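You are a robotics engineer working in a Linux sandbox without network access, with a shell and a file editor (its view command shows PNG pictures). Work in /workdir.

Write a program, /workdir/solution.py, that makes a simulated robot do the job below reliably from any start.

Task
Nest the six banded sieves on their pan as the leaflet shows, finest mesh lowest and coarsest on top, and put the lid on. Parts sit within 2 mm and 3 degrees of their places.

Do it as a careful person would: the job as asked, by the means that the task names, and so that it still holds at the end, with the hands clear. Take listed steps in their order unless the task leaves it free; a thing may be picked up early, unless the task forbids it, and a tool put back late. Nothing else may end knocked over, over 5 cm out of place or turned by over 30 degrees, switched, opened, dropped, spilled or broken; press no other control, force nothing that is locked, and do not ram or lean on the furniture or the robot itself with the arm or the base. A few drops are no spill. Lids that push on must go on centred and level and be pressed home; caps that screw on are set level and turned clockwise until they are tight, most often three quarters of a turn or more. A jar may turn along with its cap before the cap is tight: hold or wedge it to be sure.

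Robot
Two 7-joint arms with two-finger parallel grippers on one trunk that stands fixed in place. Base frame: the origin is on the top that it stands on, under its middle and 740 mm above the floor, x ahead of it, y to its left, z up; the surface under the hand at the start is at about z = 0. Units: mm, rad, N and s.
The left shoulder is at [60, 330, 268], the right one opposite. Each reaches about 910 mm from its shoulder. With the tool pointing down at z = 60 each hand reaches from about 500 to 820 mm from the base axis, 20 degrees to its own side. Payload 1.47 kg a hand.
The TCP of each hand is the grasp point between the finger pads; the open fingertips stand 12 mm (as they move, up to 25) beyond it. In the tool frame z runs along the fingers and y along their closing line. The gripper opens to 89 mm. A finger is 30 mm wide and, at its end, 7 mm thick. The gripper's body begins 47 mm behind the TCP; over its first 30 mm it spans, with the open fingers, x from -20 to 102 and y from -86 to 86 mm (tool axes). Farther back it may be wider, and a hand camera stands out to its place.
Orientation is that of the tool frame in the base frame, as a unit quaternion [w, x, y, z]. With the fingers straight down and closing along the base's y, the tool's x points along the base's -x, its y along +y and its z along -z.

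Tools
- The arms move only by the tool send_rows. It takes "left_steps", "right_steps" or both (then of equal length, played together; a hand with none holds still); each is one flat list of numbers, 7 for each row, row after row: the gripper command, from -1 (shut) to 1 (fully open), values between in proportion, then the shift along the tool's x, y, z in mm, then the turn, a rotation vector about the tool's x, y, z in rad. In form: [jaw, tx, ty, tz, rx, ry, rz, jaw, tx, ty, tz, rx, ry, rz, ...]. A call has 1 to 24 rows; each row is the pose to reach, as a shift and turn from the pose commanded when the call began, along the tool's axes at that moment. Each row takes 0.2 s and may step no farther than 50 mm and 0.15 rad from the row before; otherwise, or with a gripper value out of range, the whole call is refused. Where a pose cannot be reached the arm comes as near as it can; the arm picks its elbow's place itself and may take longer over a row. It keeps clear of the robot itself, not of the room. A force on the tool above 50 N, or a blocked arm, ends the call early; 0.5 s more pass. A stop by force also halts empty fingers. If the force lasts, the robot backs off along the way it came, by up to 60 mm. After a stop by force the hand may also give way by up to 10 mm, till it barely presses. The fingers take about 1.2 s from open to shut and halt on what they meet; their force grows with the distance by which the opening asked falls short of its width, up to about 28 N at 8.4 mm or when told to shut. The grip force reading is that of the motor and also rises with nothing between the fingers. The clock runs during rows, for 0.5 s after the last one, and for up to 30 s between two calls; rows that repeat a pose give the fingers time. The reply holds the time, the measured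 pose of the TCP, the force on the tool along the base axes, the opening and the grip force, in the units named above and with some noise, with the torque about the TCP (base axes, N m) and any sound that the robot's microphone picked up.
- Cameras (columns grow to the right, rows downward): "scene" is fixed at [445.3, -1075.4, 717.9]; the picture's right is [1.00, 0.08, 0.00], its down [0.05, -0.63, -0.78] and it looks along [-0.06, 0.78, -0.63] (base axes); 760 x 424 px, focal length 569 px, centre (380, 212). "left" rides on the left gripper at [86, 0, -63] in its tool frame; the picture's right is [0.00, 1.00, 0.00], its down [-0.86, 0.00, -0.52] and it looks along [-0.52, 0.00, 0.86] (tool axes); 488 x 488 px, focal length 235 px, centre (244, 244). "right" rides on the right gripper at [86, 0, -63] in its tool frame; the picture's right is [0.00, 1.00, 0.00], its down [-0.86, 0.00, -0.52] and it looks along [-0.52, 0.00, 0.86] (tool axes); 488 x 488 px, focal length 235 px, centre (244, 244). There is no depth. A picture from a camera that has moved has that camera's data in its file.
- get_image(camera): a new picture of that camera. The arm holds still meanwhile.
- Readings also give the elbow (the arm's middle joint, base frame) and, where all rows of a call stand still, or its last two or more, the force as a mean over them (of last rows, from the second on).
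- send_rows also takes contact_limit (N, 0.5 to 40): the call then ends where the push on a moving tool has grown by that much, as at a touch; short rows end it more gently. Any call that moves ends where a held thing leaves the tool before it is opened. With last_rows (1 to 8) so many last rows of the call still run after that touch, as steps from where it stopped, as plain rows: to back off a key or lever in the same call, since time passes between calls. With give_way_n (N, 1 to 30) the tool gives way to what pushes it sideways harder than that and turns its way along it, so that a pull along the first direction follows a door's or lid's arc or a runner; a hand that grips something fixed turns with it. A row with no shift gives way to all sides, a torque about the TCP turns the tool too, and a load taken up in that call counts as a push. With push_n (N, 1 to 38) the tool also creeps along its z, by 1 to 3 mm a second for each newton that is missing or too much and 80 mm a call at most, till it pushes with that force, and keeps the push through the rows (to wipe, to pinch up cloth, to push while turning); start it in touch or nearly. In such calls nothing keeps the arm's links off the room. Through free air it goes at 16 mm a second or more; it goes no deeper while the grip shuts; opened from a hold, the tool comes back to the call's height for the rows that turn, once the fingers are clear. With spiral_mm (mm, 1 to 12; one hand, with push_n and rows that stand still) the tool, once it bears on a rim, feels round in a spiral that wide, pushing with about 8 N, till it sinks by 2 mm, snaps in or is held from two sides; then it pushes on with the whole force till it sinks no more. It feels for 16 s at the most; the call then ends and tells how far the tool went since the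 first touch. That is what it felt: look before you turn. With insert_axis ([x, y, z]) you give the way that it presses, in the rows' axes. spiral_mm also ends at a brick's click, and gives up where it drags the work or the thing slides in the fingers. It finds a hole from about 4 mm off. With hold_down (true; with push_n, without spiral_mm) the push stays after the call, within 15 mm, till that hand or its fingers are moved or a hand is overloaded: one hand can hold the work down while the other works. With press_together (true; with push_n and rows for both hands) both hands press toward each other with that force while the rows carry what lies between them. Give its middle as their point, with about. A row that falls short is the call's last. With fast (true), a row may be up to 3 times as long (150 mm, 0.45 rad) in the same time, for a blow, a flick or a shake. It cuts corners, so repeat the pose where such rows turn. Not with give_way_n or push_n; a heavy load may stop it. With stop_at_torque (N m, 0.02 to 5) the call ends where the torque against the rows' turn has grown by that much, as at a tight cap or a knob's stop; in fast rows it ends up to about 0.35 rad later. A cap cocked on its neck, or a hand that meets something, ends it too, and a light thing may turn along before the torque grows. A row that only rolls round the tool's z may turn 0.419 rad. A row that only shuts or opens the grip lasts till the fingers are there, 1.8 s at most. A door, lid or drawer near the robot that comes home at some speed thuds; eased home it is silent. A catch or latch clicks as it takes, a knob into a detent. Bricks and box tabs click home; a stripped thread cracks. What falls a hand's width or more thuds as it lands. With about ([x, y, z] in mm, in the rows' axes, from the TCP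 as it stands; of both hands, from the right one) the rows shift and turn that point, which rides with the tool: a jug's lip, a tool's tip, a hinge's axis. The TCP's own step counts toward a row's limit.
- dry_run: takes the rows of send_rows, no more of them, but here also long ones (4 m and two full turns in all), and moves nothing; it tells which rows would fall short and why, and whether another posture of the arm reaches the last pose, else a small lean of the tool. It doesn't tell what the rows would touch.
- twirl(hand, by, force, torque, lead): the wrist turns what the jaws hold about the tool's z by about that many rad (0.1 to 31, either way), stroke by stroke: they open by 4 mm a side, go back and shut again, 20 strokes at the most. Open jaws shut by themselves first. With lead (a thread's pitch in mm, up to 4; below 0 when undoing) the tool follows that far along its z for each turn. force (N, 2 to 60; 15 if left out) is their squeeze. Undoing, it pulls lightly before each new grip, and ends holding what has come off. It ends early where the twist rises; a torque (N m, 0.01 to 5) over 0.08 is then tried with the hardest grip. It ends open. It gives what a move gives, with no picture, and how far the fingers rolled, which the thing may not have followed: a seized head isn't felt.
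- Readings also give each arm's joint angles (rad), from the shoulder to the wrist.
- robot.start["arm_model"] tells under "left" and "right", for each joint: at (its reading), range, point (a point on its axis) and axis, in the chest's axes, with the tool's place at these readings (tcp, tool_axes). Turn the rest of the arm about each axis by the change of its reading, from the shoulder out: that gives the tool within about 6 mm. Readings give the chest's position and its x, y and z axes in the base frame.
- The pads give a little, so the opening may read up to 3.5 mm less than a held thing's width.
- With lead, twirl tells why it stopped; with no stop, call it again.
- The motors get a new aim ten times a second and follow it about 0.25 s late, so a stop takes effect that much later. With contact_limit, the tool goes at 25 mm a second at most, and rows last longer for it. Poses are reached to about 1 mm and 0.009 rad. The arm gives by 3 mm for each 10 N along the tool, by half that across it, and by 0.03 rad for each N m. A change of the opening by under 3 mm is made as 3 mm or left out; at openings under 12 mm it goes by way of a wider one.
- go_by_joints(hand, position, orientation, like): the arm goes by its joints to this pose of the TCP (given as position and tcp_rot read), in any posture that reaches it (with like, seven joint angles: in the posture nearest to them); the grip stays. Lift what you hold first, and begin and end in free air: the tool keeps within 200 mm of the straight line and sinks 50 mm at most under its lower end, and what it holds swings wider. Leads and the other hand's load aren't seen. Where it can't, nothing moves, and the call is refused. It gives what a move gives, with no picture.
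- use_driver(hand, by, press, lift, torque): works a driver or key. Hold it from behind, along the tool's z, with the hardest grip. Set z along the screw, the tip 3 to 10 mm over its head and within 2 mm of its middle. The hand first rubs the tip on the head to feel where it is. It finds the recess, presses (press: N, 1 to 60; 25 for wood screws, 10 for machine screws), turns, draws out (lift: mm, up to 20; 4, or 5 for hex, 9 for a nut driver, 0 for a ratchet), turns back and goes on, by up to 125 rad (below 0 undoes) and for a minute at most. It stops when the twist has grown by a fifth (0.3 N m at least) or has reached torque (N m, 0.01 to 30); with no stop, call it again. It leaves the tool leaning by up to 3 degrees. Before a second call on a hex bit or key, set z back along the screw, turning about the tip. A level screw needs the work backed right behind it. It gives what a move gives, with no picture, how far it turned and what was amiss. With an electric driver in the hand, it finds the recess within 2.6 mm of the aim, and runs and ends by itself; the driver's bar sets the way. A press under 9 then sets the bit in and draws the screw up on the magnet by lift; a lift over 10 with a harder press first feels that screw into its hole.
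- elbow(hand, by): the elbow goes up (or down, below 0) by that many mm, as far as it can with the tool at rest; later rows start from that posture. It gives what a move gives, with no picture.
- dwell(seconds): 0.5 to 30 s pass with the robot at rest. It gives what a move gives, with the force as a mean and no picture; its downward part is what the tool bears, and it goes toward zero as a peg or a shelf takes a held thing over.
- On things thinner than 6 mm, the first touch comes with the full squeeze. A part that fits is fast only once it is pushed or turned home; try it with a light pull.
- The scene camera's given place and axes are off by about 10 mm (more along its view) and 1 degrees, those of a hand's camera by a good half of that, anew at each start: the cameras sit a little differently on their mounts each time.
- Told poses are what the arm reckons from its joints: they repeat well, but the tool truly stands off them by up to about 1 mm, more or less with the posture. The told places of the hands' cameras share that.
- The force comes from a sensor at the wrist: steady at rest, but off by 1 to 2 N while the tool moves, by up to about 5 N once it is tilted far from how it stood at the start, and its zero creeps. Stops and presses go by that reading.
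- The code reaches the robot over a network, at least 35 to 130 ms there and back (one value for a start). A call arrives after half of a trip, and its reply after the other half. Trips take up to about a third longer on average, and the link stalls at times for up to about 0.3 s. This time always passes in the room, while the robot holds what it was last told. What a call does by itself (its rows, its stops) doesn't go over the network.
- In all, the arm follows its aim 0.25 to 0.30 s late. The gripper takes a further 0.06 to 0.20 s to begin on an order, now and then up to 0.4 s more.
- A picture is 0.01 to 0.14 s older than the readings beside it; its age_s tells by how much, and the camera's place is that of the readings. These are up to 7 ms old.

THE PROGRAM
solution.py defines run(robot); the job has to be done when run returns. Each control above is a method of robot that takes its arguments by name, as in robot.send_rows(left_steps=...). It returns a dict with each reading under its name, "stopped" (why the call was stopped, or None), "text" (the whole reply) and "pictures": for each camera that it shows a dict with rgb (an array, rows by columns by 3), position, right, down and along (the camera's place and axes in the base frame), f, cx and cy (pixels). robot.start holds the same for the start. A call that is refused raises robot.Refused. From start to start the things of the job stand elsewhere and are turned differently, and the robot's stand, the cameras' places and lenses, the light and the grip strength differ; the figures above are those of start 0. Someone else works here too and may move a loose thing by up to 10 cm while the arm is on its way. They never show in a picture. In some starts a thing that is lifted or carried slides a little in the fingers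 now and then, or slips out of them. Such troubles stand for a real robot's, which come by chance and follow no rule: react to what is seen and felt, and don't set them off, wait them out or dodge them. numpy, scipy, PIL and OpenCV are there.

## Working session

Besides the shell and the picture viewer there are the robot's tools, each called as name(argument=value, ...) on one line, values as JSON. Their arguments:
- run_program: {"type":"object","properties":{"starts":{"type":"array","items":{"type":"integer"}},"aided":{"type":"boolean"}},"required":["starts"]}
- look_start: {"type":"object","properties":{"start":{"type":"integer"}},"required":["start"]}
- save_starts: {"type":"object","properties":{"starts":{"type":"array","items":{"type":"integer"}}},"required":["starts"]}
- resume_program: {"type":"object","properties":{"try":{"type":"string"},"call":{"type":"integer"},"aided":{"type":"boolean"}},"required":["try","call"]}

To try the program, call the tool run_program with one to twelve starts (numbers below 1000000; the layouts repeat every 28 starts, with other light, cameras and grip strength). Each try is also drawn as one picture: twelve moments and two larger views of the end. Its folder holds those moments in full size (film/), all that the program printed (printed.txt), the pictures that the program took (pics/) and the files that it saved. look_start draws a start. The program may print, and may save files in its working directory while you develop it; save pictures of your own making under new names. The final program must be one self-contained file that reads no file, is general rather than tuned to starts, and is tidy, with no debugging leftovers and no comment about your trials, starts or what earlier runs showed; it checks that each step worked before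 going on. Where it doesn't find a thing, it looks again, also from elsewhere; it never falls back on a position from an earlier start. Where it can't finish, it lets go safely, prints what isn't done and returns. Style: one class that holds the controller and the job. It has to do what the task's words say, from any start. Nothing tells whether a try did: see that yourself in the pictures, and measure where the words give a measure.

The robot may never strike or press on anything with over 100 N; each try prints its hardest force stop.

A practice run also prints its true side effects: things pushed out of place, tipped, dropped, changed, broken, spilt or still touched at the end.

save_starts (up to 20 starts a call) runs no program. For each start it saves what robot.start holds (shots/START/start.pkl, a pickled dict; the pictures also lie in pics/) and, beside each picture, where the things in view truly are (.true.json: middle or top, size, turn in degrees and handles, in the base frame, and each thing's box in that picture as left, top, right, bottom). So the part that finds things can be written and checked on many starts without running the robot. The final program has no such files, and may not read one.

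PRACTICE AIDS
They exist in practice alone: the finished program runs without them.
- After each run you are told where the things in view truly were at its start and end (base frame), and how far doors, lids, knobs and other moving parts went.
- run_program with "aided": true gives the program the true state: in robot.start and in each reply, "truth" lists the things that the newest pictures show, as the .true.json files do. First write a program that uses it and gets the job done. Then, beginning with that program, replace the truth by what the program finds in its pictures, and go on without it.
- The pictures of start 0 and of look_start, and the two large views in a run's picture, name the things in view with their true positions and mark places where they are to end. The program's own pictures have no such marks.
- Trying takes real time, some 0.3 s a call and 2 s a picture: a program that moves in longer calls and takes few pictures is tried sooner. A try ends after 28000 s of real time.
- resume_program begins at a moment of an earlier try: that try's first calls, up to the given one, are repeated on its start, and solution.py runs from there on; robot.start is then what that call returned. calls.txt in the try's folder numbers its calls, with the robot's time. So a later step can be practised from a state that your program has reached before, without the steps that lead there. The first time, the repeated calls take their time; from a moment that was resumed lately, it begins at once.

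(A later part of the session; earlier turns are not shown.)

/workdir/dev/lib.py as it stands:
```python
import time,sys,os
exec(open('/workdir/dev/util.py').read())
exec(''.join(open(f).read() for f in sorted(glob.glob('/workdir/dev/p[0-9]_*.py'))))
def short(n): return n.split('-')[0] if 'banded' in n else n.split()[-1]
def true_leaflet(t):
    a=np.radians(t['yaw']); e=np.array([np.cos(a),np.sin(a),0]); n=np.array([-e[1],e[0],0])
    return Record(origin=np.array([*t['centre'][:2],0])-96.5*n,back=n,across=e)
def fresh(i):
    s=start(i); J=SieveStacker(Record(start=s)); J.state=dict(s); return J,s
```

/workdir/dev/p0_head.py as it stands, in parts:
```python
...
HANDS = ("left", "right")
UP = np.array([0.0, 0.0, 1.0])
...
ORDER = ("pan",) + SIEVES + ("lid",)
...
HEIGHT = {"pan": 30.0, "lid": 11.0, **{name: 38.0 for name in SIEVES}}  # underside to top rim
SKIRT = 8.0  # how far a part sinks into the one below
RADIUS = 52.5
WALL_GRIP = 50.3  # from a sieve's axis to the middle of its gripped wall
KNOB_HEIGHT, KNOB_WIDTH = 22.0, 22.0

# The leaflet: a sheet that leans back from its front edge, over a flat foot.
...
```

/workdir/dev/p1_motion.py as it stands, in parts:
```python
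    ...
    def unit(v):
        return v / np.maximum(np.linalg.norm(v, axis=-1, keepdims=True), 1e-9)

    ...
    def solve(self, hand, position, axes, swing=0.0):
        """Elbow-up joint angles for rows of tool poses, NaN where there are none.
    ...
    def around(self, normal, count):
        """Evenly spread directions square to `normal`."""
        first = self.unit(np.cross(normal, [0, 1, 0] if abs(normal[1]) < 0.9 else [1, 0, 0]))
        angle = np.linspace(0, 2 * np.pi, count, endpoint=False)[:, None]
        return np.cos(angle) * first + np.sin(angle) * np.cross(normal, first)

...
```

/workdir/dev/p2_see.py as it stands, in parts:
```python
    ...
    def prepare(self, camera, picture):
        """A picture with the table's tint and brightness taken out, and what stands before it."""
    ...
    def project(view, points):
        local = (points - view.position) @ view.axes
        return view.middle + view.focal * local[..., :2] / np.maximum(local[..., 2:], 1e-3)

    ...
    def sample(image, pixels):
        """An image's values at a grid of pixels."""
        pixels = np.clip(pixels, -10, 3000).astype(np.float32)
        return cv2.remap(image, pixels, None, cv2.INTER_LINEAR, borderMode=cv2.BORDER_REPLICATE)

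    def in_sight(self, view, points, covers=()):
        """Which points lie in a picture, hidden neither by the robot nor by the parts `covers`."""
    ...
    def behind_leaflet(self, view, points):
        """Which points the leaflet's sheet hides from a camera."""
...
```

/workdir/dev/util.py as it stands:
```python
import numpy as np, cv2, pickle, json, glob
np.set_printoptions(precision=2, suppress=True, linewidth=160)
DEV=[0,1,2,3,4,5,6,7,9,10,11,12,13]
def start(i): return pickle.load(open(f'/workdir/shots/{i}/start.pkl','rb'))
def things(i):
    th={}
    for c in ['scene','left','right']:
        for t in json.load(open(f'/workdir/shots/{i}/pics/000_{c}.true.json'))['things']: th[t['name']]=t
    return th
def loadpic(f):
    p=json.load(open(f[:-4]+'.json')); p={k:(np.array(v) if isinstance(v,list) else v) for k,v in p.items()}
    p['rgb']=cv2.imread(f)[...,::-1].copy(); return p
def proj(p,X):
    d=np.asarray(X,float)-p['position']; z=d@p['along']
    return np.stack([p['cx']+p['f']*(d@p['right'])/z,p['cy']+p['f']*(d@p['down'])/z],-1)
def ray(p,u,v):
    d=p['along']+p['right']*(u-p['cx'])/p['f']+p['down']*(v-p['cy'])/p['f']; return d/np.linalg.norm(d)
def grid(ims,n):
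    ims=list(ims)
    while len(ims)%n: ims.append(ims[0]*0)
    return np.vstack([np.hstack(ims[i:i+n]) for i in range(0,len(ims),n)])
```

```bash
cd /workdir && cat > dev/p3_parts.py <<'EOF'
    # ------------------------------------------------------------------ measuring parts

    def rim_edges(self, view, part, covers):
        """Points on the edges of a part's brass rim, the way out across each, whether brass begins
        (1) or ends (-1) there, and which of them the camera sees. One row for each edge."""
        out = self.around(part.normal, 120)
        bead = part.centre - BEAD * part.normal + (RADIUS - BEAD) * out
        sight = self.unit(bead - view.position)
        side = self.unit(np.cross(sight, np.cross(part.normal, out)))
        if part.name == "lid":
            points, signs = np.array([part.centre + RADIUS * out]), [-1]
        else:
            points, signs = np.array([bead - BEAD * side, bead + BEAD * side]), [1, -1]
            band = part.centre - BAND_TOP * part.normal + BAND_RADIUS * out
            shows = (((band - points[1]) * side).sum(1) > 0) & (part.name not in ("pan", "yellow"))
            points[1, shows] = band[shows]
        return points, np.array([side] * len(signs)), np.c_[signs], self.in_sight(view, points, covers)

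    def fit_rim(self, view, part, spread, covers=()):
        """Fit a part's rim to a picture, within about `spread` (level, upright, tilt) of its place.

        The result also tells what share of the rim was in sight and what share of that was found.
        """
        prior = np.diag(np.array(spread, float)[[0, 0, 1, 2, 2, 2]] ** -2.0)
        moved = np.zeros(6)
        part = Record(name=part.name, centre=part.centre, normal=part.normal)
        reach = 1.3 * max(spread[:2]) * view.focal / np.linalg.norm(part.centre - view.position)
        for width in [*np.geomspace(max(reach, 1.5), 0.6, 5), 0, 0, 0]:  # in pixels; 0 for the finish
            points, sides, signs, seen = self.rim_edges(view, part, covers)
            if seen.mean() < 0.12:
                return None
            scale = view.focal / np.maximum((points - view.position) @ view.axes[:, 2], 20)[..., None]
            steps = np.arange(-4 - 3 * width, 4.01 + 3 * width, 0.25)
            pixels = self.project(view, points[:, :, None] + (sides / scale)[:, :, None] * steps[:, None])
            profiles = self.sample(view.gold, pixels.reshape(-1, len(steps), 2)).reshape(pixels.shape[:3])
            slopes = 4 * signs[..., None] * ndimage.gaussian_filter(
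                profiles, (0, 1, 2.4), order=(0, 0, 1), mode=("nearest", "wrap", "nearest"))
            slopes = slopes[seen]
            effect = (np.concatenate([sides, np.cross(points - part.centre, sides)], -1) * scale)[seen]
            if width:
                strength = ndimage.gaussian_filter1d(np.tanh(np.maximum(slopes, -0.02) / 0.08), width, axis=1)
                shape = np.linalg.cholesky(np.linalg.inv(effect.T @ effect / len(effect) / width ** 2 + prior))
                trials = self.random.normal(size=(1500, 6)) * self.random.uniform(0, 1.2, (1500, 1)) @ shape.T
                index = np.clip(np.rint((trials @ effect.T - steps[0]) * 4).astype(int), 0, len(steps) - 1)
                doubt = 0.004 * ((trials + moved) ** 2 @ np.diag(prior))
                change = trials[np.argmax(strength[np.arange(len(effect)), index].mean(1) - doubt)]
            else:
                peak = np.clip((slopes * np.exp(-steps ** 2 / 8)).argmax(1), 1, len(steps) - 2)
                before, top, after = (slopes[np.arange(len(peak)), peak + i] for i in (-1, 0, 1))
                offset = steps[peak] + 0.25 * np.clip((after - before) / np.maximum(
                    2 * (2 * top - before - after), 1e-6), -3, 3)
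                weight = np.clip(top / 0.1, 0, 1) ** 2 / (1 + (offset / 0.5) ** 2)
                information = effect.T @ (weight[:, None] * effect)
                change = np.linalg.solve(information + prior, effect.T @ (weight * offset) - prior @ moved)
            moved += change
            part.centre = part.centre + change[:3]
            part.normal = Rotation.from_rotvec(change[3:]).apply(part.normal)
        part.seen, part.information = seen.mean(), information[:3, :3]
        part.found = np.mean((top > 0.025) & (np.abs(offset) < 0.9))
        part.offsets = np.full(seen.shape, np.nan); part.offsets[seen] = offset
        part.tops = np.full(seen.shape, np.nan); part.tops[seen] = top
        return part

    def rings(self, view, height, covers=()):
        """Places at this height around which brass ends in a circle of a part's size."""
        cell, count = 3.0, 520
        corner = view.position[:2] + 250 * view.axes[:2, 2] - cell * count / 2
        points = np.dstack([corner + cell * np.indices((count, count)).T, np.full((count, count), height)])
        coarse = points[2::4, 2::4]
        seen = self.in_sight(view, coarse, covers) & ~self.behind_leaflet(view, coarse)
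        seen = cv2.resize(seen.astype(np.float32), (count, count))
        flat = cv2.GaussianBlur(self.sample(view.gold, self.project(view, points)), (0, 0), 0.7)
        slope = np.array(np.gradient(flat)[::-1])
        slope *= seen / (np.hypot(*slope) + 0.04)
        offset = cell * (np.indices((41, 41))[::-1] - 20.0)
        ring = np.exp(-(np.hypot(*offset) - RADIUS) ** 2 / 12)
        ring /= ring.sum()
        score = sum(cv2.filter2D(slope[i], -1, -ring * offset[i] / RADIUS) for i in range(2))
        score /= np.maximum(cv2.filter2D(seen, -1, ring), 0.7)
        peaks = (score > 0.2) & (score == ndimage.maximum_filter(score, 19))
        self.ring_scores = np.sort(score[peaks])[::-1]
        return points[peaks][np.argsort(-score[peaks])]

EOF
python3 - <<'EOF'
s=open('/workdir/dev/p0_head.py').read()
s=s.replace("RADIUS = 52.5\n","RADIUS = 52.5\nBEAD = 1.5  # half the thickness of the rolled rim\nBAND_RADIUS, BAND_TOP, BAND_BOTTOM = 51.6, 5.0, 29.0  # the coloured band; depths under the rim\n")
open('/workdir/dev/p0_head.py','w').write(s)
EOF
cat >> dev/lib.py <<'EOF'
def true_parts(i):
    P={}
    th=things(i)
    if i==1: th['small sieve pan']={'centre':[225,-200,15]}
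    for n,t in th.items():
        k=short(n)
        if k in ORDER: P[k]=Record(name=k,centre=np.array([*t['centre'][:2],HEIGHT[k]]),normal=UP)
    return P
def draw(J,im,view,part,k,covers=(),col=None):
    pts,sides,signs,seen=J.rim_edges(view,part,covers)
    px=(J.project(view,pts)+.5)*k
    for e in range(len(pts)):
        for j in range(0,pts.shape[1],2):
            if seen[e,j]:
                ok=not hasattr(part,'tops') or (part.tops[e,j]>0.025 and abs(part.offsets[e,j])<.9)
                cv2.circle(im,tuple(int(a*8) for a in px[e,j]),8,col or ((0,255,0) if ok else (0,0,255)),-1,cv2.LINE_AA,3)
def big(p,k): return cv2.resize(np.ascontiguousarray(p['rgb'][...,::-1]),None,fx=k,fy=k,interpolation=cv2.INTER_CUBIC)
EOF
cat > dev/t_ring.py <<'EOF'
exec(open('dev/lib.py').read())
ims=[]
for i in DEV:
    J,s=fresh(i); J.leaflet=true_leaflet(things(i)['sieve stack leaflet']); P=true_parts(i)
    for c in HANDS:
        v=J.prepare(c,s['pictures'][c]); t=time.time(); R=J.rings(v,32.); t=time.time()-t
        im=big(s['pictures'][c],1.3); out=[]; hit=set()
        for r,sc in zip(R,J.ring_scores):
            d={k:np.linalg.norm((v.position+(r-v.position)*(p.centre[2]-v.position[2])/(r[2]-v.position[2])-p.centre)) for k,p in P.items()}
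            k=min(d,key=d.get); k=k if d[k]<25 else 'XX'; hit.add(k)
            n=k if k!='XX' else 'red'
            c0=v.position+(r-v.position)*(HEIGHT[n]-v.position[2])/(r[2]-v.position[2])
            f=J.fit_rim(v,Record(name=n,centre=c0,normal=UP),(4,4,.01))
            out.append('%s %.2f'%(k,sc)+(' [%.2f %.2f z%.1f]'%(f.seen,f.found,f.centre[2]-HEIGHT[n]) if f else ''))
            if f: draw(J,im,v,f,1.3)
        miss=['%s(%.2f)'%(k,J.rim_edges(v,p,())[3].mean()) for k,p in P.items() if k not in hit and J.rim_edges(v,p,())[3].mean()>.3]
        print(i,c,'; '.join(out),'MISS',miss,'%.2fs'%t)
        ims.append(im)
cv2.imwrite('m1.png',grid(ims[:9],3))
EOF
python3 dev/t_ring.py
```

```text
0 left pan 0.78 [1.00 0.42 z3.3]; lid 0.71 [0.77 0.96 z1.6]; red 0.60 [1.00 0.46 z7.0]; yellow 0.51 [0.61 0.28 z-3.1]; green 0.49 [1.00 0.36 z3.3]; black 0.26 [0.22 0.77 z1.0] MISS [] 0.06s
0 right pan 0.70 [1.00 0.50 z-1.0]; red 0.65 [1.00 0.50 z0.3]; lid 0.63 [1.00 1.00 z-0.7]; yellow 0.52 [1.00 0.57 z-2.2]; white 0.51 [1.00 0.63 z0.6] MISS [] 0.06s
1 left green 0.57 [0.78 0.53 z-4.1]; yellow 0.40 [1.00 0.62 z-3.4]; XX 0.25 [0.53 0.20 z2.3]; XX 0.25 [0.78 0.13 z-0.1]; XX 0.21 [1.00 0.19 z1.9] MISS [] 0.05s
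1 right lid 0.56 [1.00 1.00 z-2.3]; white 0.53 [1.00 0.62 z1.3]; red 0.46 [0.48 0.50 z1.2]; XX 0.29 [0.43 0.35 z0.8] MISS ['yellow(0.34)'] 0.06s
2 left red 0.57 [1.00 0.91 z0.8]; pan 0.57 [0.53 0.62 z-0.1]; green 0.44 [0.67 1.00 z-1.0] MISS [] 0.05s
2 right pan 0.55 [0.64 0.27 z-2.8]; red 0.52 [1.00 0.78 z7.2]; white 0.41 [1.00 0.56 z3.9]; lid 0.37 [0.38 1.00 z0.1]; yellow 0.29 [1.00 0.59 z8.0] MISS [] 0.05s
3 left red 0.58 [1.00 0.67 z1.0]; lid 0.51 [1.00 1.00 z-3.6]; yellow 0.35 [0.36 0.76 z2.1]; black 0.34 [0.35 0.86 z1.7] MISS [] 0.05s
3 right lid 0.68 [0.89 1.00 z6.4]; red 0.47 [0.46 0.95 z5.3]; yellow 0.39 [0.51 0.77 z4.6] MISS ['white(1.00)'] 0.05s
4 left pan 0.61 [0.57 0.46 z3.8]; red 0.47 [0.47 0.63 z5.3]; green 0.31 [1.00 0.61 z6.1]; XX 0.27 [1.00 0.23 z4.1]; black 0.26 [1.00 0.47 z5.5]; yellow 0.22 [0.19 0.52 z1.0] MISS [] 0.05s
4 right lid 0.61 [1.00 1.00 z-1.1]; white 0.59 [1.00 0.59 z-1.3]; red 0.48 [0.50 0.53 z1.7]; XX 0.36 [0.94 0.17 z-1.6] MISS ['yellow(0.70)'] 0.05s
5 left red 0.63 [0.86 0.77 z-3.9]; blue 0.61 [1.00 0.80 z-3.2]; green 0.54 [0.63 0.85 z-2.7]; yellow 0.49 [0.48 0.77 z-2.1]; pan 0.46 [0.41 0.50 z-4.0] MISS [] 0.05s
5 right lid 0.67 [0.80 1.00 z0.4]; red 0.56 [0.62 0.56 z2.3]; white 0.39 [0.40 0.82 z3.0] MISS [] 0.05s
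6 left red 0.65 [1.00 0.57 z1.7]; blue 0.61 [0.61 0.83 z-2.0]; black 0.53 [1.00 0.62 z-2.7]; pan 0.45 [0.44 0.50 z1.4]; XX 0.37 [0.63 0.28 z3.4]; XX 0.21 [0.40 0.21 z1.3] MISS [] 0.05s
6 right red 0.68 [1.00 0.51 z-0.9]; XX 0.54 [0.64 0.18 z0.1]; lid 0.54 [1.00 1.00 z-8.9]; white 0.50 [0.58 0.67 z-2.9]; XX 0.26 [0.69 0.21 z2.0] MISS ['pan(0.47)'] 0.05s
7 left pan 0.71 [0.90 0.59 z-0.1]; blue 0.55 [1.00 0.98 z0.9]; green 0.54 [1.00 0.65 z1.9]; black 0.42 [0.42 0.97 z-0.9]; yellow 0.35 [1.00 0.62 z-0.3]; XX 0.21 [1.00 0.17 z6.2] MISS [] 0.05s
7 right lid 0.65 [1.00 1.00 z1.8]; red 0.57 [1.00 0.52 z6.5]; white 0.45 [1.00 0.60 z4.1]; XX 0.38 [0.50 0.30 z1.9]; XX 0.28 [0.55 0.44 z4.6] MISS ['yellow(0.44)', 'pan(0.42)'] 0.05s
9 left lid 0.60 [1.00 1.00 z0.9]; red 0.49 [0.84 0.69 z2.7]; yellow 0.38 [0.53 0.32 z-3.8] MISS [] 0.05s
9 right lid 0.58 [0.59 1.00 z1.9]; yellow 0.50 [0.59 0.56 z4.3]; white 0.42 [0.70 0.71 z2.7]; XX 0.21 [1.00 0.10 z2.7] MISS [] 0.05s
10 left blue 0.43 [0.42 1.00 z2.1]; green 0.37 [1.00 0.95 z3.4]; red 0.36 [0.31 1.00 z2.7]; black 0.34 [0.33 1.00 z0.5]; pan 0.32 [0.29 0.37 z-0.4]; XX 0.29 [0.68 0.25 z3.6]; XX 0.21 [0.66 0.09 z2.0] MISS [] 0.05s
10 right pan 0.74 [1.00 0.65 z-3.2]; red 0.70 [1.00 0.63 z-3.6]; green 0.60 [0.74 0.69 z-1.1]; yellow 0.57 [1.00 0.67 z-5.6]; lid 0.52 [1.00 1.00 z-6.5]; white 0.37 [0.44 0.98 z-4.4] MISS [] 0.05s
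11 left lid 0.59 [0.61 0.95 z1.5]; red 0.53 [0.72 0.92 z6.6]; yellow 0.38 [0.50 0.48 z-1.6]; pan 0.21 [0.21 0.41 z0.0] MISS [] 0.05s
11 right pan 0.70 [1.00 0.68 z4.4]; lid 0.65 [1.00 1.00 z0.9]; white 0.37 [1.00 0.91 z0.6]; yellow 0.30 [1.00 0.52 z4.2]; red 0.29 [0.27 0.89 z2.6] MISS [] 0.05s
12 left red 0.55 [1.00 0.96 z3.5]; green 0.46 [0.72 1.00 z1.2]; black 0.26 [0.95 0.96 z1.3] MISS [] 0.05s
12 right red 0.62 [0.96 0.48 z2.8]; lid 0.59 [1.00 1.00 z-1.2]; white 0.31 [0.37 0.90 z2.2] MISS [] 0.05s
13 left black 0.54 [1.00 0.66 z-2.9]; green 0.52 [0.85 0.76 z-5.8]; pan 0.40 [0.36 0.52 z2.7]; red 0.35 [0.33 0.86 z2.4]; XX 0.22 [0.31 0.40 z3.8] MISS [] 0.05s
13 right XX 0.60 [0.70 0.32 z0.2]; white 0.58 [0.84 0.68 z-2.6]; XX 0.33 [1.00 0.20 z-0.7]; XX 0.27 [0.26 0.52 z2.0]; XX 0.25 [0.30 0.40 z2.4]; XX 0.21 [1.00 0.14 z0.4] MISS ['yellow(1.00)', 'lid(0.79)'] 0.05s
```

View /workdir/m1.png

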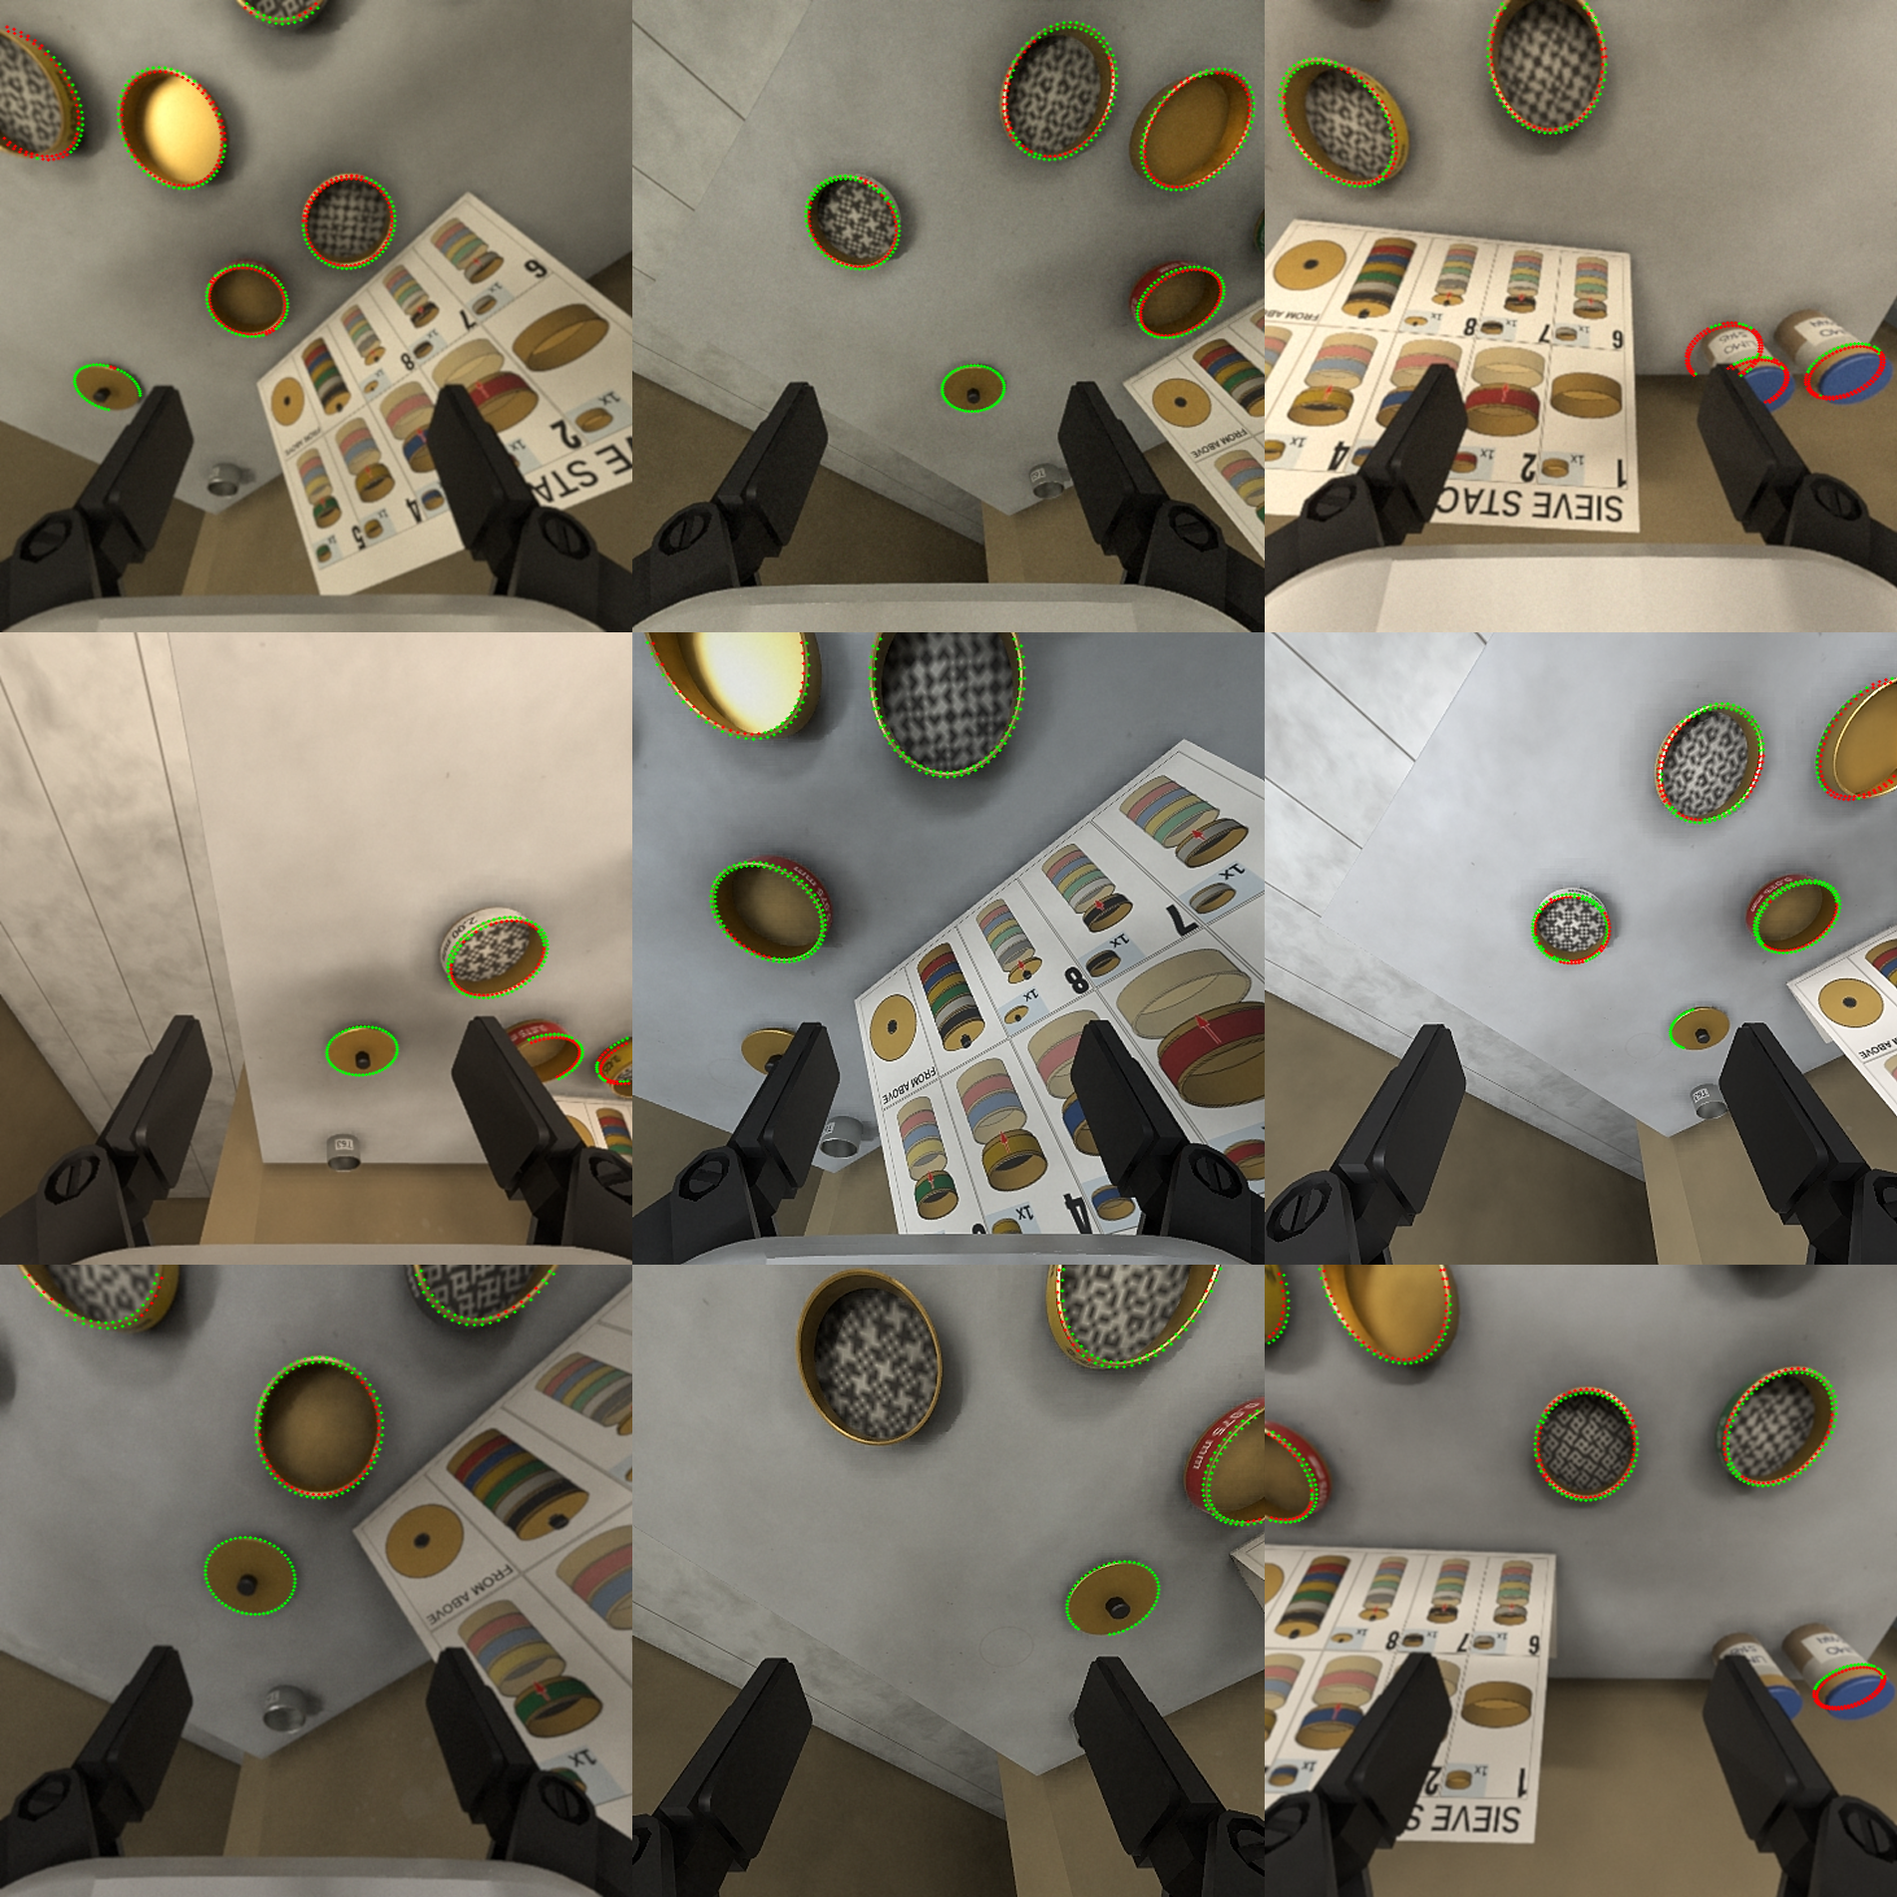

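```bash
cd /workdir && python3 - <<'EOF'
s=open('dev/p3_parts.py').read()
old=s[s.index('        if part.name == "lid":\n            points, signs'):s.index('    def fit_rim')]
new='''        if part.name == "lid":
            points = np.array([part.centre + RADIUS * out])
            return points, np.array([side]), np.c_[[-1]], self.in_sight(view, points, covers)
        golden = part.name in ("pan", "yellow")  # their walls look like brass all the way down
        wall = part.centre - (BAND_BOTTOM if golden else BAND_TOP) * part.normal + BAND_RADIUS * out
        points = np.array([bead - BEAD * side, bead + BEAD * side, wall])
        shows = ((wall - points[1]) * side).sum(1) > 0
        seen = self.in_sight(view, points, covers) & [shows | True, ~shows | golden, shows]
        return points, np.array([side] * 3), np.c_[[1, -1, -1]], seen

'''
s=s.replace(old,new)
s=s.replace("if seen.mean() < 0.12:","if seen[0].mean() < 0.12:").replace("seen.mean(), information","seen[0].mean(), information")
s+='''    def looks(self, view, part, covers=()):
        """The colours of a part's outer wall, of its floor, of its rim and where a knob would be."""
        out = self.around(part.normal, 60)
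        sight = self.unit(part.centre - view.position)
        slant = sight / -(sight @ part.normal) + part.normal  # how far a ray goes sideways as it sinks
        wall = np.array([part.centre - depth * part.normal + BAND_RADIUS * out for depth in (12, 16, 20, 24)])
        rays = wall - view.position
        facing = -(rays * out).sum(-1) / (rays ** 2).sum(-1) * view.focal * (BAND_BOTTOM - BAND_TOP)
        depth = 0 if part.name == "lid" else BAND_BOTTOM
        floor = np.array([radius * out for radius in (22, 30, 36, 42)])
        regions = ((wall, facing > max(2.5, 0.6 * facing.max())),
                   (part.centre - depth * part.normal + floor, np.linalg.norm(floor - depth * slant, axis=-1) < 45),
                   (part.centre + (RADIUS - 3) * out[None], True),
                   (part.centre + 0.7 * KNOB_HEIGHT * part.normal + 4 * out[None], True))
        colours = []
        for points, usable in regions:
            values = self.sample(view.colour, self.project(view, points))[usable & self.in_sight(view, points, covers)]
            colours.append(np.median(values, 0) if len(values) > 8 else np.full(3, np.nan))
        self.facing = facing.max()
        return colours

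'''
open('dev/p3_parts.py','w').write(s)
EOF
cat > dev/t_col.py <<'EOF'
exec(open('dev/lib.py').read())
rows=[]
for i in DEV:
    J,s=fresh(i); J.leaflet=true_leaflet(things(i)['sieve stack leaflet']); P=true_parts(i)
    for c in HANDS+('scene',):
        v=J.prepare(c,s['pictures'][c])
        R=[r for h in (11.,28.,45.) for r in J.rings(v,h)]
        for k,p in P.items():
            on=[v.position+(r-v.position)*(p.centre[2]-v.position[2])/(r[2]-v.position[2]) for r in R]
            on=[o for o in on if np.linalg.norm(o-p.centre)<50]
            if not on: continue
            f=max([J.fit_rim(v,Record(name=k,centre=o,normal=UP),(5,6,.01)) or Record(found=0) for o in on],key=lambda f:f.found)
            if f.found==0 or f.seen<.5: continue
            L=J.looks(v,f); rows.append((ORDER.index(k),i,c,f.seen,f.found,J.facing,L,np.linalg.norm(f.centre-p.centre)))
def ch(c): return '%4.2f %5.2f %5.2f'%(c.mean(),(c[0]-c[1])/c.sum(),(c[1]-c[2])/c.sum())
for k,i,c,seen,found,fa,L,e in sorted(rows,key=lambda r:r[:3]):
    if c!='scene' or k in(0,3,5,6) and i%3==0: print('%-6s %2d %-5s s%.2f f%.2f e%2.0f px%4.1f'%(ORDER[k],i,c,seen,found,e,fa),'|',' | '.join(ch(x) for x in L))
EOF
python3 dev/t_col.py
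```

```text
pan     0 left  s1.00 f0.44 e 4 px 3.6 | 0.36  0.07  0.12 | 1.43  0.06  0.16 | 0.89  0.07  0.13 | 1.67 -0.00  0.12
pan     0 right s1.00 f0.60 e 8 px 6.3 | 0.44  0.07  0.17 | 0.54  0.12  0.21 | 0.57  0.10  0.20 | 0.56  0.12  0.21
pan     0 scene s1.00 f0.46 e 8 px 9.5 | 0.44  0.09  0.19 | 0.48  0.14  0.22 | 0.56  0.09  0.15 | 0.41  0.18  0.29
pan     2 left  s0.53 f0.69 e 5 px 6.7 | 0.35  0.07  0.14 | 1.60  0.01  0.04 | 1.43  0.04  0.11 | 1.59  0.01  0.04
pan     2 right s0.53 f0.71 e10 px 6.8 | 0.49  0.08  0.15 | 0.61  0.11  0.18 | 0.52  0.11  0.20 |  nan   nan   nan
pan     4 left  s0.57 f0.56 e 5 px 5.1 | 0.45  0.07  0.14 | 0.83  0.09  0.18 | 0.77  0.10  0.17 | 0.93  0.09  0.18
pan     6 right s0.55 f0.58 e20 px 6.8 | 0.41  0.08  0.16 | 0.69  0.11  0.18 | 0.75  0.07  0.16 |  nan   nan   nan
pan     6 scene s0.72 f0.42 e23 px 3.2 | 1.15  0.00 -0.00 | 0.47  0.12  0.20 | 0.65  0.07  0.11 | 0.52  0.12  0.20
pan     7 left  s0.93 f0.66 e 3 px 6.7 | 0.45  0.07  0.16 | 0.83  0.11  0.19 | 0.70  0.10  0.20 | 0.84  0.11  0.18
pan     7 right s0.51 f0.27 e30 px 7.4 | 0.81 -0.00  0.00 | 0.49  0.10  0.19 | 0.39  0.10  0.17 |  nan   nan   nan
pan    10 right s1.00 f0.69 e10 px 6.8 | 0.49  0.07  0.14 | 0.70  0.11  0.19 | 0.67  0.10  0.18 | 0.68  0.12  0.19
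pan    11 right s1.00 f0.73 e 4 px 6.3 | 0.47  0.08  0.14 | 0.61  0.11  0.19 | 0.59  0.10  0.18 | 0.64  0.12  0.19
red     0 left  s1.00 f0.48 e 8 px 5.8 | 0.42  0.15  0.03 | 0.42  0.08  0.14 | 0.67  0.07  0.10 | 0.47  0.08  0.15
red     0 right s1.00 f0.50 e11 px 7.7 | 0.33  0.42  0.05 | 0.38  0.10  0.16 | 0.53  0.09  0.14 | 0.29  0.10  0.19
red     2 left  s1.00 f0.91 e 6 px 8.8 | 0.44  0.26  0.01 | 0.52  0.07  0.12 | 0.60  0.09  0.16 | 0.36  0.08  0.15
red     2 right s1.00 f0.77 e 9 px 7.1 | 0.44  0.28  0.02 | 0.41  0.08  0.14 | 0.50  0.09  0.15 | 0.35  0.08  0.14
red     3 left  s1.00 f0.67 e 3 px-1.5 |  nan   nan   nan | 0.55  0.07  0.13 | 0.70  0.08  0.16 | 0.75  0.07  0.14
red     5 left  s0.88 f0.78 e 8 px 8.8 | 0.42  0.36  0.02 | 0.47  0.08  0.14 | 0.53  0.09  0.17 | 0.42  0.08  0.15
red     5 right s0.61 f0.56 e11 px 8.4 | 0.37  0.34  0.03 | 0.38  0.09  0.14 | 0.54  0.08  0.15 | 0.28  0.16  0.26
red     6 left  s1.00 f0.61 e 7 px 5.8 | 0.67  0.15  0.01 | 0.67  0.07  0.12 | 0.85  0.06  0.14 | 0.77  0.07  0.13
red     6 right s1.00 f0.51 e17 px 6.3 | 0.63  0.17  0.02 | 0.57  0.08  0.14 | 0.83  0.05  0.12 | 0.56  0.07  0.13
red     7 right s1.00 f0.56 e 7 px 7.9 | 0.42  0.38  0.02 | 0.49  0.08  0.13 | 0.62  0.08  0.14 | 0.29  0.17  0.25
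red     9 left  s0.84 f0.79 e 3 px-0.1 |  nan   nan   nan | 0.52  0.07  0.13 | 0.64  0.08  0.15 | 0.74  0.07  0.13
red    10 right s1.00 f0.63 e10 px 7.4 | 0.63  0.22  0.02 | 0.57  0.07  0.14 | 0.68  0.07  0.14 | 0.50  0.07  0.15
red    11 left  s0.72 f0.91 e 8 px 3.2 | 0.39  0.15  0.03 | 0.58  0.06  0.11 | 0.62  0.08  0.15 | 0.75  0.06  0.12
red    12 left  s1.00 f0.96 e 5 px 6.2 | 0.46  0.17  0.01 | 0.59  0.07  0.13 | 0.65  0.09  0.16 | 0.68  0.07  0.13
red    12 right s1.00 f0.48 e 8 px 9.5 | 0.43  0.39  0.04 | 0.47  0.08  0.15 | 0.61  0.08  0.15 | 0.28  0.14  0.26
blue    5 left  s1.00 f0.81 e 6 px 0.1 |  nan   nan   nan | 0.48  0.06  0.10 | 0.65  0.07  0.14 | 0.59  0.06  0.10
blue    6 left  s0.62 f0.83 e 4 px 8.3 | 0.33 -0.09 -0.18 | 0.52  0.06  0.10 | 0.50  0.08  0.13 | 0.37  0.07  0.11
blue    7 left  s1.00 f1.00 e 3 px 5.0 | 0.48 -0.03 -0.08 | 0.56  0.06  0.10 | 0.72  0.08  0.16 | 0.60  0.06  0.10
yellow  0 left  s0.51 f0.60 e 6 px 7.3 | 0.42  0.08  0.26 | 0.75  0.01  0.02 | 0.74  0.05  0.09 |  nan   nan   nan
yellow  0 right s1.00 f0.71 e 7 px 2.4 |  nan   nan   nan | 0.58  0.01  0.02 | 0.58  0.06  0.13 | 0.79  0.01  0.02
yellow  0 scene s1.00 f0.50 e18 px 9.9 | 0.58  0.09  0.30 | 0.59  0.01  0.02 | 0.69  0.05  0.11 | 0.47  0.04  0.06
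yellow  1 left  s1.00 f0.61 e 6 px 6.5 | 0.62  0.08  0.24 | 0.57  0.01  0.02 | 0.72  0.08  0.13 | 0.62  0.01  0.02
yellow  2 right s1.00 f0.74 e 9 px 3.0 | 0.79  0.03  0.12 | 0.65  0.01  0.02 | 0.62  0.07  0.12 | 0.72  0.01  0.02
yellow  3 right s0.51 f0.84 e 9 px 6.0 | 0.75  0.07  0.19 | 0.73  0.01  0.02 | 0.74  0.04  0.13 |  nan   nan   nan
yellow  4 right s0.73 f0.52 e16 px 8.3 | 0.54  0.09  0.28 | 0.60  0.01  0.02 | 0.81  0.05  0.09 | 0.34  0.10  0.22
yellow  6 scene s0.73 f0.33 e21 px 2.2 |  nan   nan   nan | 0.78  0.01  0.01 | 0.79  0.05  0.11 | 1.25  0.00 -0.00
yellow  7 left  s1.00 f0.75 e 3 px 6.5 | 0.64  0.07  0.22 | 0.55  0.01  0.02 | 0.74  0.07  0.13 | 0.67  0.01  0.02
yellow  7 right s0.55 f0.22 e43 px 6.8 | 0.66  0.00  0.01 | 0.41  0.09  0.31 | 0.37  0.09  0.23 |  nan   nan   nan
yellow  9 right s0.60 f0.66 e10 px 7.7 | 0.64  0.09  0.28 | 0.64  0.02  0.02 | 0.61  0.06  0.10 | 0.66  0.01  0.02
yellow 10 right s1.00 f0.68 e 9 px 1.4 |  nan   nan   nan | 0.66  0.01  0.02 | 0.69  0.08  0.14 | 0.88  0.01  0.02
yellow 11 right s1.00 f0.60 e 7 px 6.5 | 0.75  0.07  0.23 | 0.55  0.01  0.02 | 0.56  0.07  0.11 | 0.57  0.01  0.02
yellow 13 right s1.00 f0.54 e15 px 9.1 | 0.49  0.09  0.30 | 0.54  0.01  0.02 | 0.67  0.06  0.10 | 0.32  0.10  0.20
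green   0 left  s1.00 f0.37 e 6 px 1.9 |  nan   nan   nan | 0.50  0.01  0.02 | 0.67  0.06  0.15 | 0.64  0.01  0.02
green   1 left  s0.79 f0.56 e 7 px 0.4 |  nan   nan   nan | 0.53  0.01  0.02 | 0.70  0.07  0.13 | 0.66  0.01  0.02
green   2 left  s0.68 f1.00 e 4 px-0.5 |  nan   nan   nan | 0.53  0.01  0.02 | 0.66  0.07  0.13 | 0.60  0.01  0.02
green   4 left  s1.00 f0.57 e 6 px 5.8 | 0.48 -0.09  0.10 | 0.61  0.01  0.02 | 0.75  0.07  0.11 | 0.65  0.01  0.01
green   5 left  s0.63 f0.86 e 6 px 8.5 | 0.37 -0.18  0.13 | 0.64  0.01  0.01 | 0.67  0.06  0.07 | 0.48  0.01  0.02
green   7 left  s1.00 f0.71 e 5 px 7.7 | 0.50 -0.13  0.10 | 0.65  0.01  0.02 | 0.62  0.07  0.12 | 0.60  0.01  0.02
green  10 left  s1.00 f0.96 e10 px 3.3 | 0.59 -0.05  0.09 | 0.64  0.01  0.02 | 0.72  0.07  0.13 | 0.80  0.01  0.02
green  10 right s0.75 f0.69 e12 px 8.9 | 0.38 -0.29  0.19 | 0.55  0.01  0.02 | 0.69  0.05  0.09 | 0.34  0.11  0.22
green  12 left  s0.73 f1.00 e 5 px 8.1 | 0.46 -0.13  0.07 | 0.59  0.01  0.01 | 0.60  0.05  0.10 | 0.59  0.01  0.02
green  13 left  s0.88 f0.91 e12 px 1.8 |  nan   nan   nan | 0.57  0.01  0.02 | 0.71  0.07  0.12 | 0.72  0.01  0.01
white   0 right s1.00 f0.69 e 5 px 3.7 | 0.84  0.01  0.02 | 0.62  0.02  0.02 | 0.68  0.06  0.12 | 0.94  0.01  0.01
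white   0 scene s1.00 f0.53 e 4 px 9.3 | 1.02  0.01  0.01 | 0.62  0.01  0.02 | 0.68  0.05  0.11 | 0.59  0.02  0.02
white   1 right s1.00 f0.68 e 6 px 9.2 | 0.91  0.01  0.00 | 0.53  0.02  0.03 | 0.60  0.05  0.11 | 0.48  0.02  0.03
white   2 right s1.00 f0.51 e 8 px 4.9 | 1.07  0.01  0.01 | 0.62  0.01  0.02 | 0.73  0.05  0.11 | 0.72  0.01  0.02
white   3 right s1.00 f1.00 e12 px 0.6 |  nan   nan   nan | 0.56  0.01  0.02 | 0.63  0.08  0.14 | 0.73  0.01  0.02
white   4 right s1.00 f0.65 e 4 px 7.7 | 0.87  0.01  0.01 | 0.47  0.01  0.02 | 0.57  0.06  0.10 | 0.41  0.01  0.02
white   6 right s0.59 f0.69 e13 px 1.5 |  nan   nan   nan | 0.64  0.01  0.02 | 0.78  0.04  0.09 | 0.74  0.01  0.02
white   7 right s1.00 f0.64 e 6 px 5.6 | 0.93  0.01  0.02 | 0.60  0.01  0.02 | 0.58  0.06  0.11 | 0.62  0.01  0.02
white   9 right s0.71 f0.74 e 6 px 2.0 |  nan   nan   nan | 0.54  0.01  0.02 | 0.62  0.06  0.11 | 0.67  0.01  0.02
white  11 right s1.00 f0.90 e 3 px-0.6 |  nan   nan   nan | 0.60  0.01  0.02 | 0.68  0.07  0.13 | 0.97  0.01  0.02
white  13 right s0.84 f0.72 e11 px 8.7 | 0.85  0.01  0.01 | 0.41  0.01  0.02 | 0.51  0.06  0.11 | 0.37  0.02  0.02
black   0 scene s1.00 f0.44 e42 px 9.4 | 0.66 -0.00 -0.00 | 0.34  0.05  0.10 | 0.28  0.06  0.16 | 0.38  0.02  0.04
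black   4 left  s1.00 f0.45 e 6 px-0.2 |  nan   nan   nan | 0.50  0.01  0.02 | 0.61  0.07  0.14 | 0.65  0.01  0.02
black   6 left  s1.00 f0.65 e 5 px 4.1 | 0.55  0.02  0.03 | 0.42  0.01  0.02 | 0.60  0.08  0.16 | 0.40  0.02  0.02
black   6 scene s1.00 f0.56 e24 px 4.0 | 0.22  0.04  0.09 | 0.30  0.02  0.02 | 0.42  0.06  0.10 | 0.28  0.02  0.03
black  12 left  s1.00 f0.92 e 5 px-1.6 |  nan   nan   nan | 0.42  0.00  0.02 | 0.60  0.08  0.17 | 0.67  0.01  0.01
black  12 scene s1.00 f0.47 e13 px 5.0 | 0.31  0.01  0.04 | 0.37  0.01  0.03 | 0.55  0.06  0.11 | 0.47  0.01  0.01
black  13 left  s1.00 f0.67 e11 px 2.5 |  nan   nan   nan | 0.47  0.01  0.02 | 0.66  0.08  0.14 | 0.66  0.01  0.02
lid     0 left  s0.77 f0.98 e 3 px 7.0 | 0.95 -0.00 -0.01 | 0.57  0.09  0.18 | 0.65  0.07  0.11 | 0.24  0.00  0.04
lid     0 right s1.00 f1.00 e 7 px 7.0 | 0.87  0.00 -0.01 | 0.50  0.10  0.20 | 0.54  0.08  0.14 | 0.31  0.02 -0.00
lid     1 right s1.00 f1.00 e 9 px 8.6 | 0.59  0.00  0.01 | 0.47  0.11  0.19 | 0.49  0.09  0.14 | 0.29  0.01  0.01
lid     3 left  s1.00 f1.00 e 5 px 6.6 | 0.70 -0.01 -0.00 | 0.56  0.10  0.19 | 0.60  0.08  0.14 | 0.25  0.01  0.01
lid     3 right s0.89 f1.00 e11 px 8.5 | 0.79 -0.00 -0.00 | 0.54  0.10  0.20 | 0.58  0.09  0.18 | 0.37  0.01 -0.00
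lid     4 right s1.00 f1.00 e 8 px 7.5 | 0.52  0.00  0.01 | 0.45  0.11  0.20 | 0.48  0.09  0.15 | 0.26  0.02  0.01
lid     5 right s0.80 f1.00 e 6 px 8.2 | 0.87 -0.00 -0.00 | 0.59  0.10  0.18 | 0.62  0.09  0.14 | 0.27  0.01  0.01
lid     6 right s1.00 f1.00 e14 px 2.7 | 0.86  0.00  0.01 | 0.64  0.09  0.18 | 0.67  0.07  0.13 | 0.30  0.00 -0.00
lid     7 right s1.00 f1.00 e 7 px 7.2 | 0.57  0.00  0.00 | 0.50  0.10  0.20 | 0.52  0.08  0.14 | 0.30  0.01  0.01
lid     9 left  s1.00 f1.00 e 4 px 3.7 | 0.52  0.00 -0.00 | 0.56  0.09  0.18 | 0.59  0.09  0.16 | 0.24  0.00  0.01
lid     9 right s0.59 f1.00 e12 px 7.7 | 0.65  0.00  0.01 | 0.54  0.11  0.20 | 0.59  0.10  0.16 | 0.23  0.02  0.03
lid    10 right s1.00 f1.00 e 9 px 7.8 | 0.88 -0.00 -0.00 | 0.54  0.10  0.19 | 0.58  0.08  0.13 | 0.40  0.01  0.00
lid    11 left  s0.60 f0.99 e 7 px 7.6 | 0.72 -0.01 -0.01 | 0.62  0.08  0.16 | 0.61  0.07  0.13 | 0.20  0.03  0.01
lid    11 right s1.00 f1.00 e 7 px 6.9 | 0.86 -0.00 -0.01 | 0.55  0.10  0.18 | 0.57  0.08  0.13 | 0.33  0.01  0.00
lid    12 right s1.00 f1.00 e 5 px 5.4 | 0.88 -0.00 -0.00 | 0.70  0.10  0.18 | 0.73  0.08  0.15 | 0.31  0.01  0.00
lid    13 right s0.77 f0.97 e29 px 7.8 | 0.80  0.00 -0.00 | 0.43  0.11  0.19 | 0.45  0.08  0.13 | 0.22  0.02  0.02
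```

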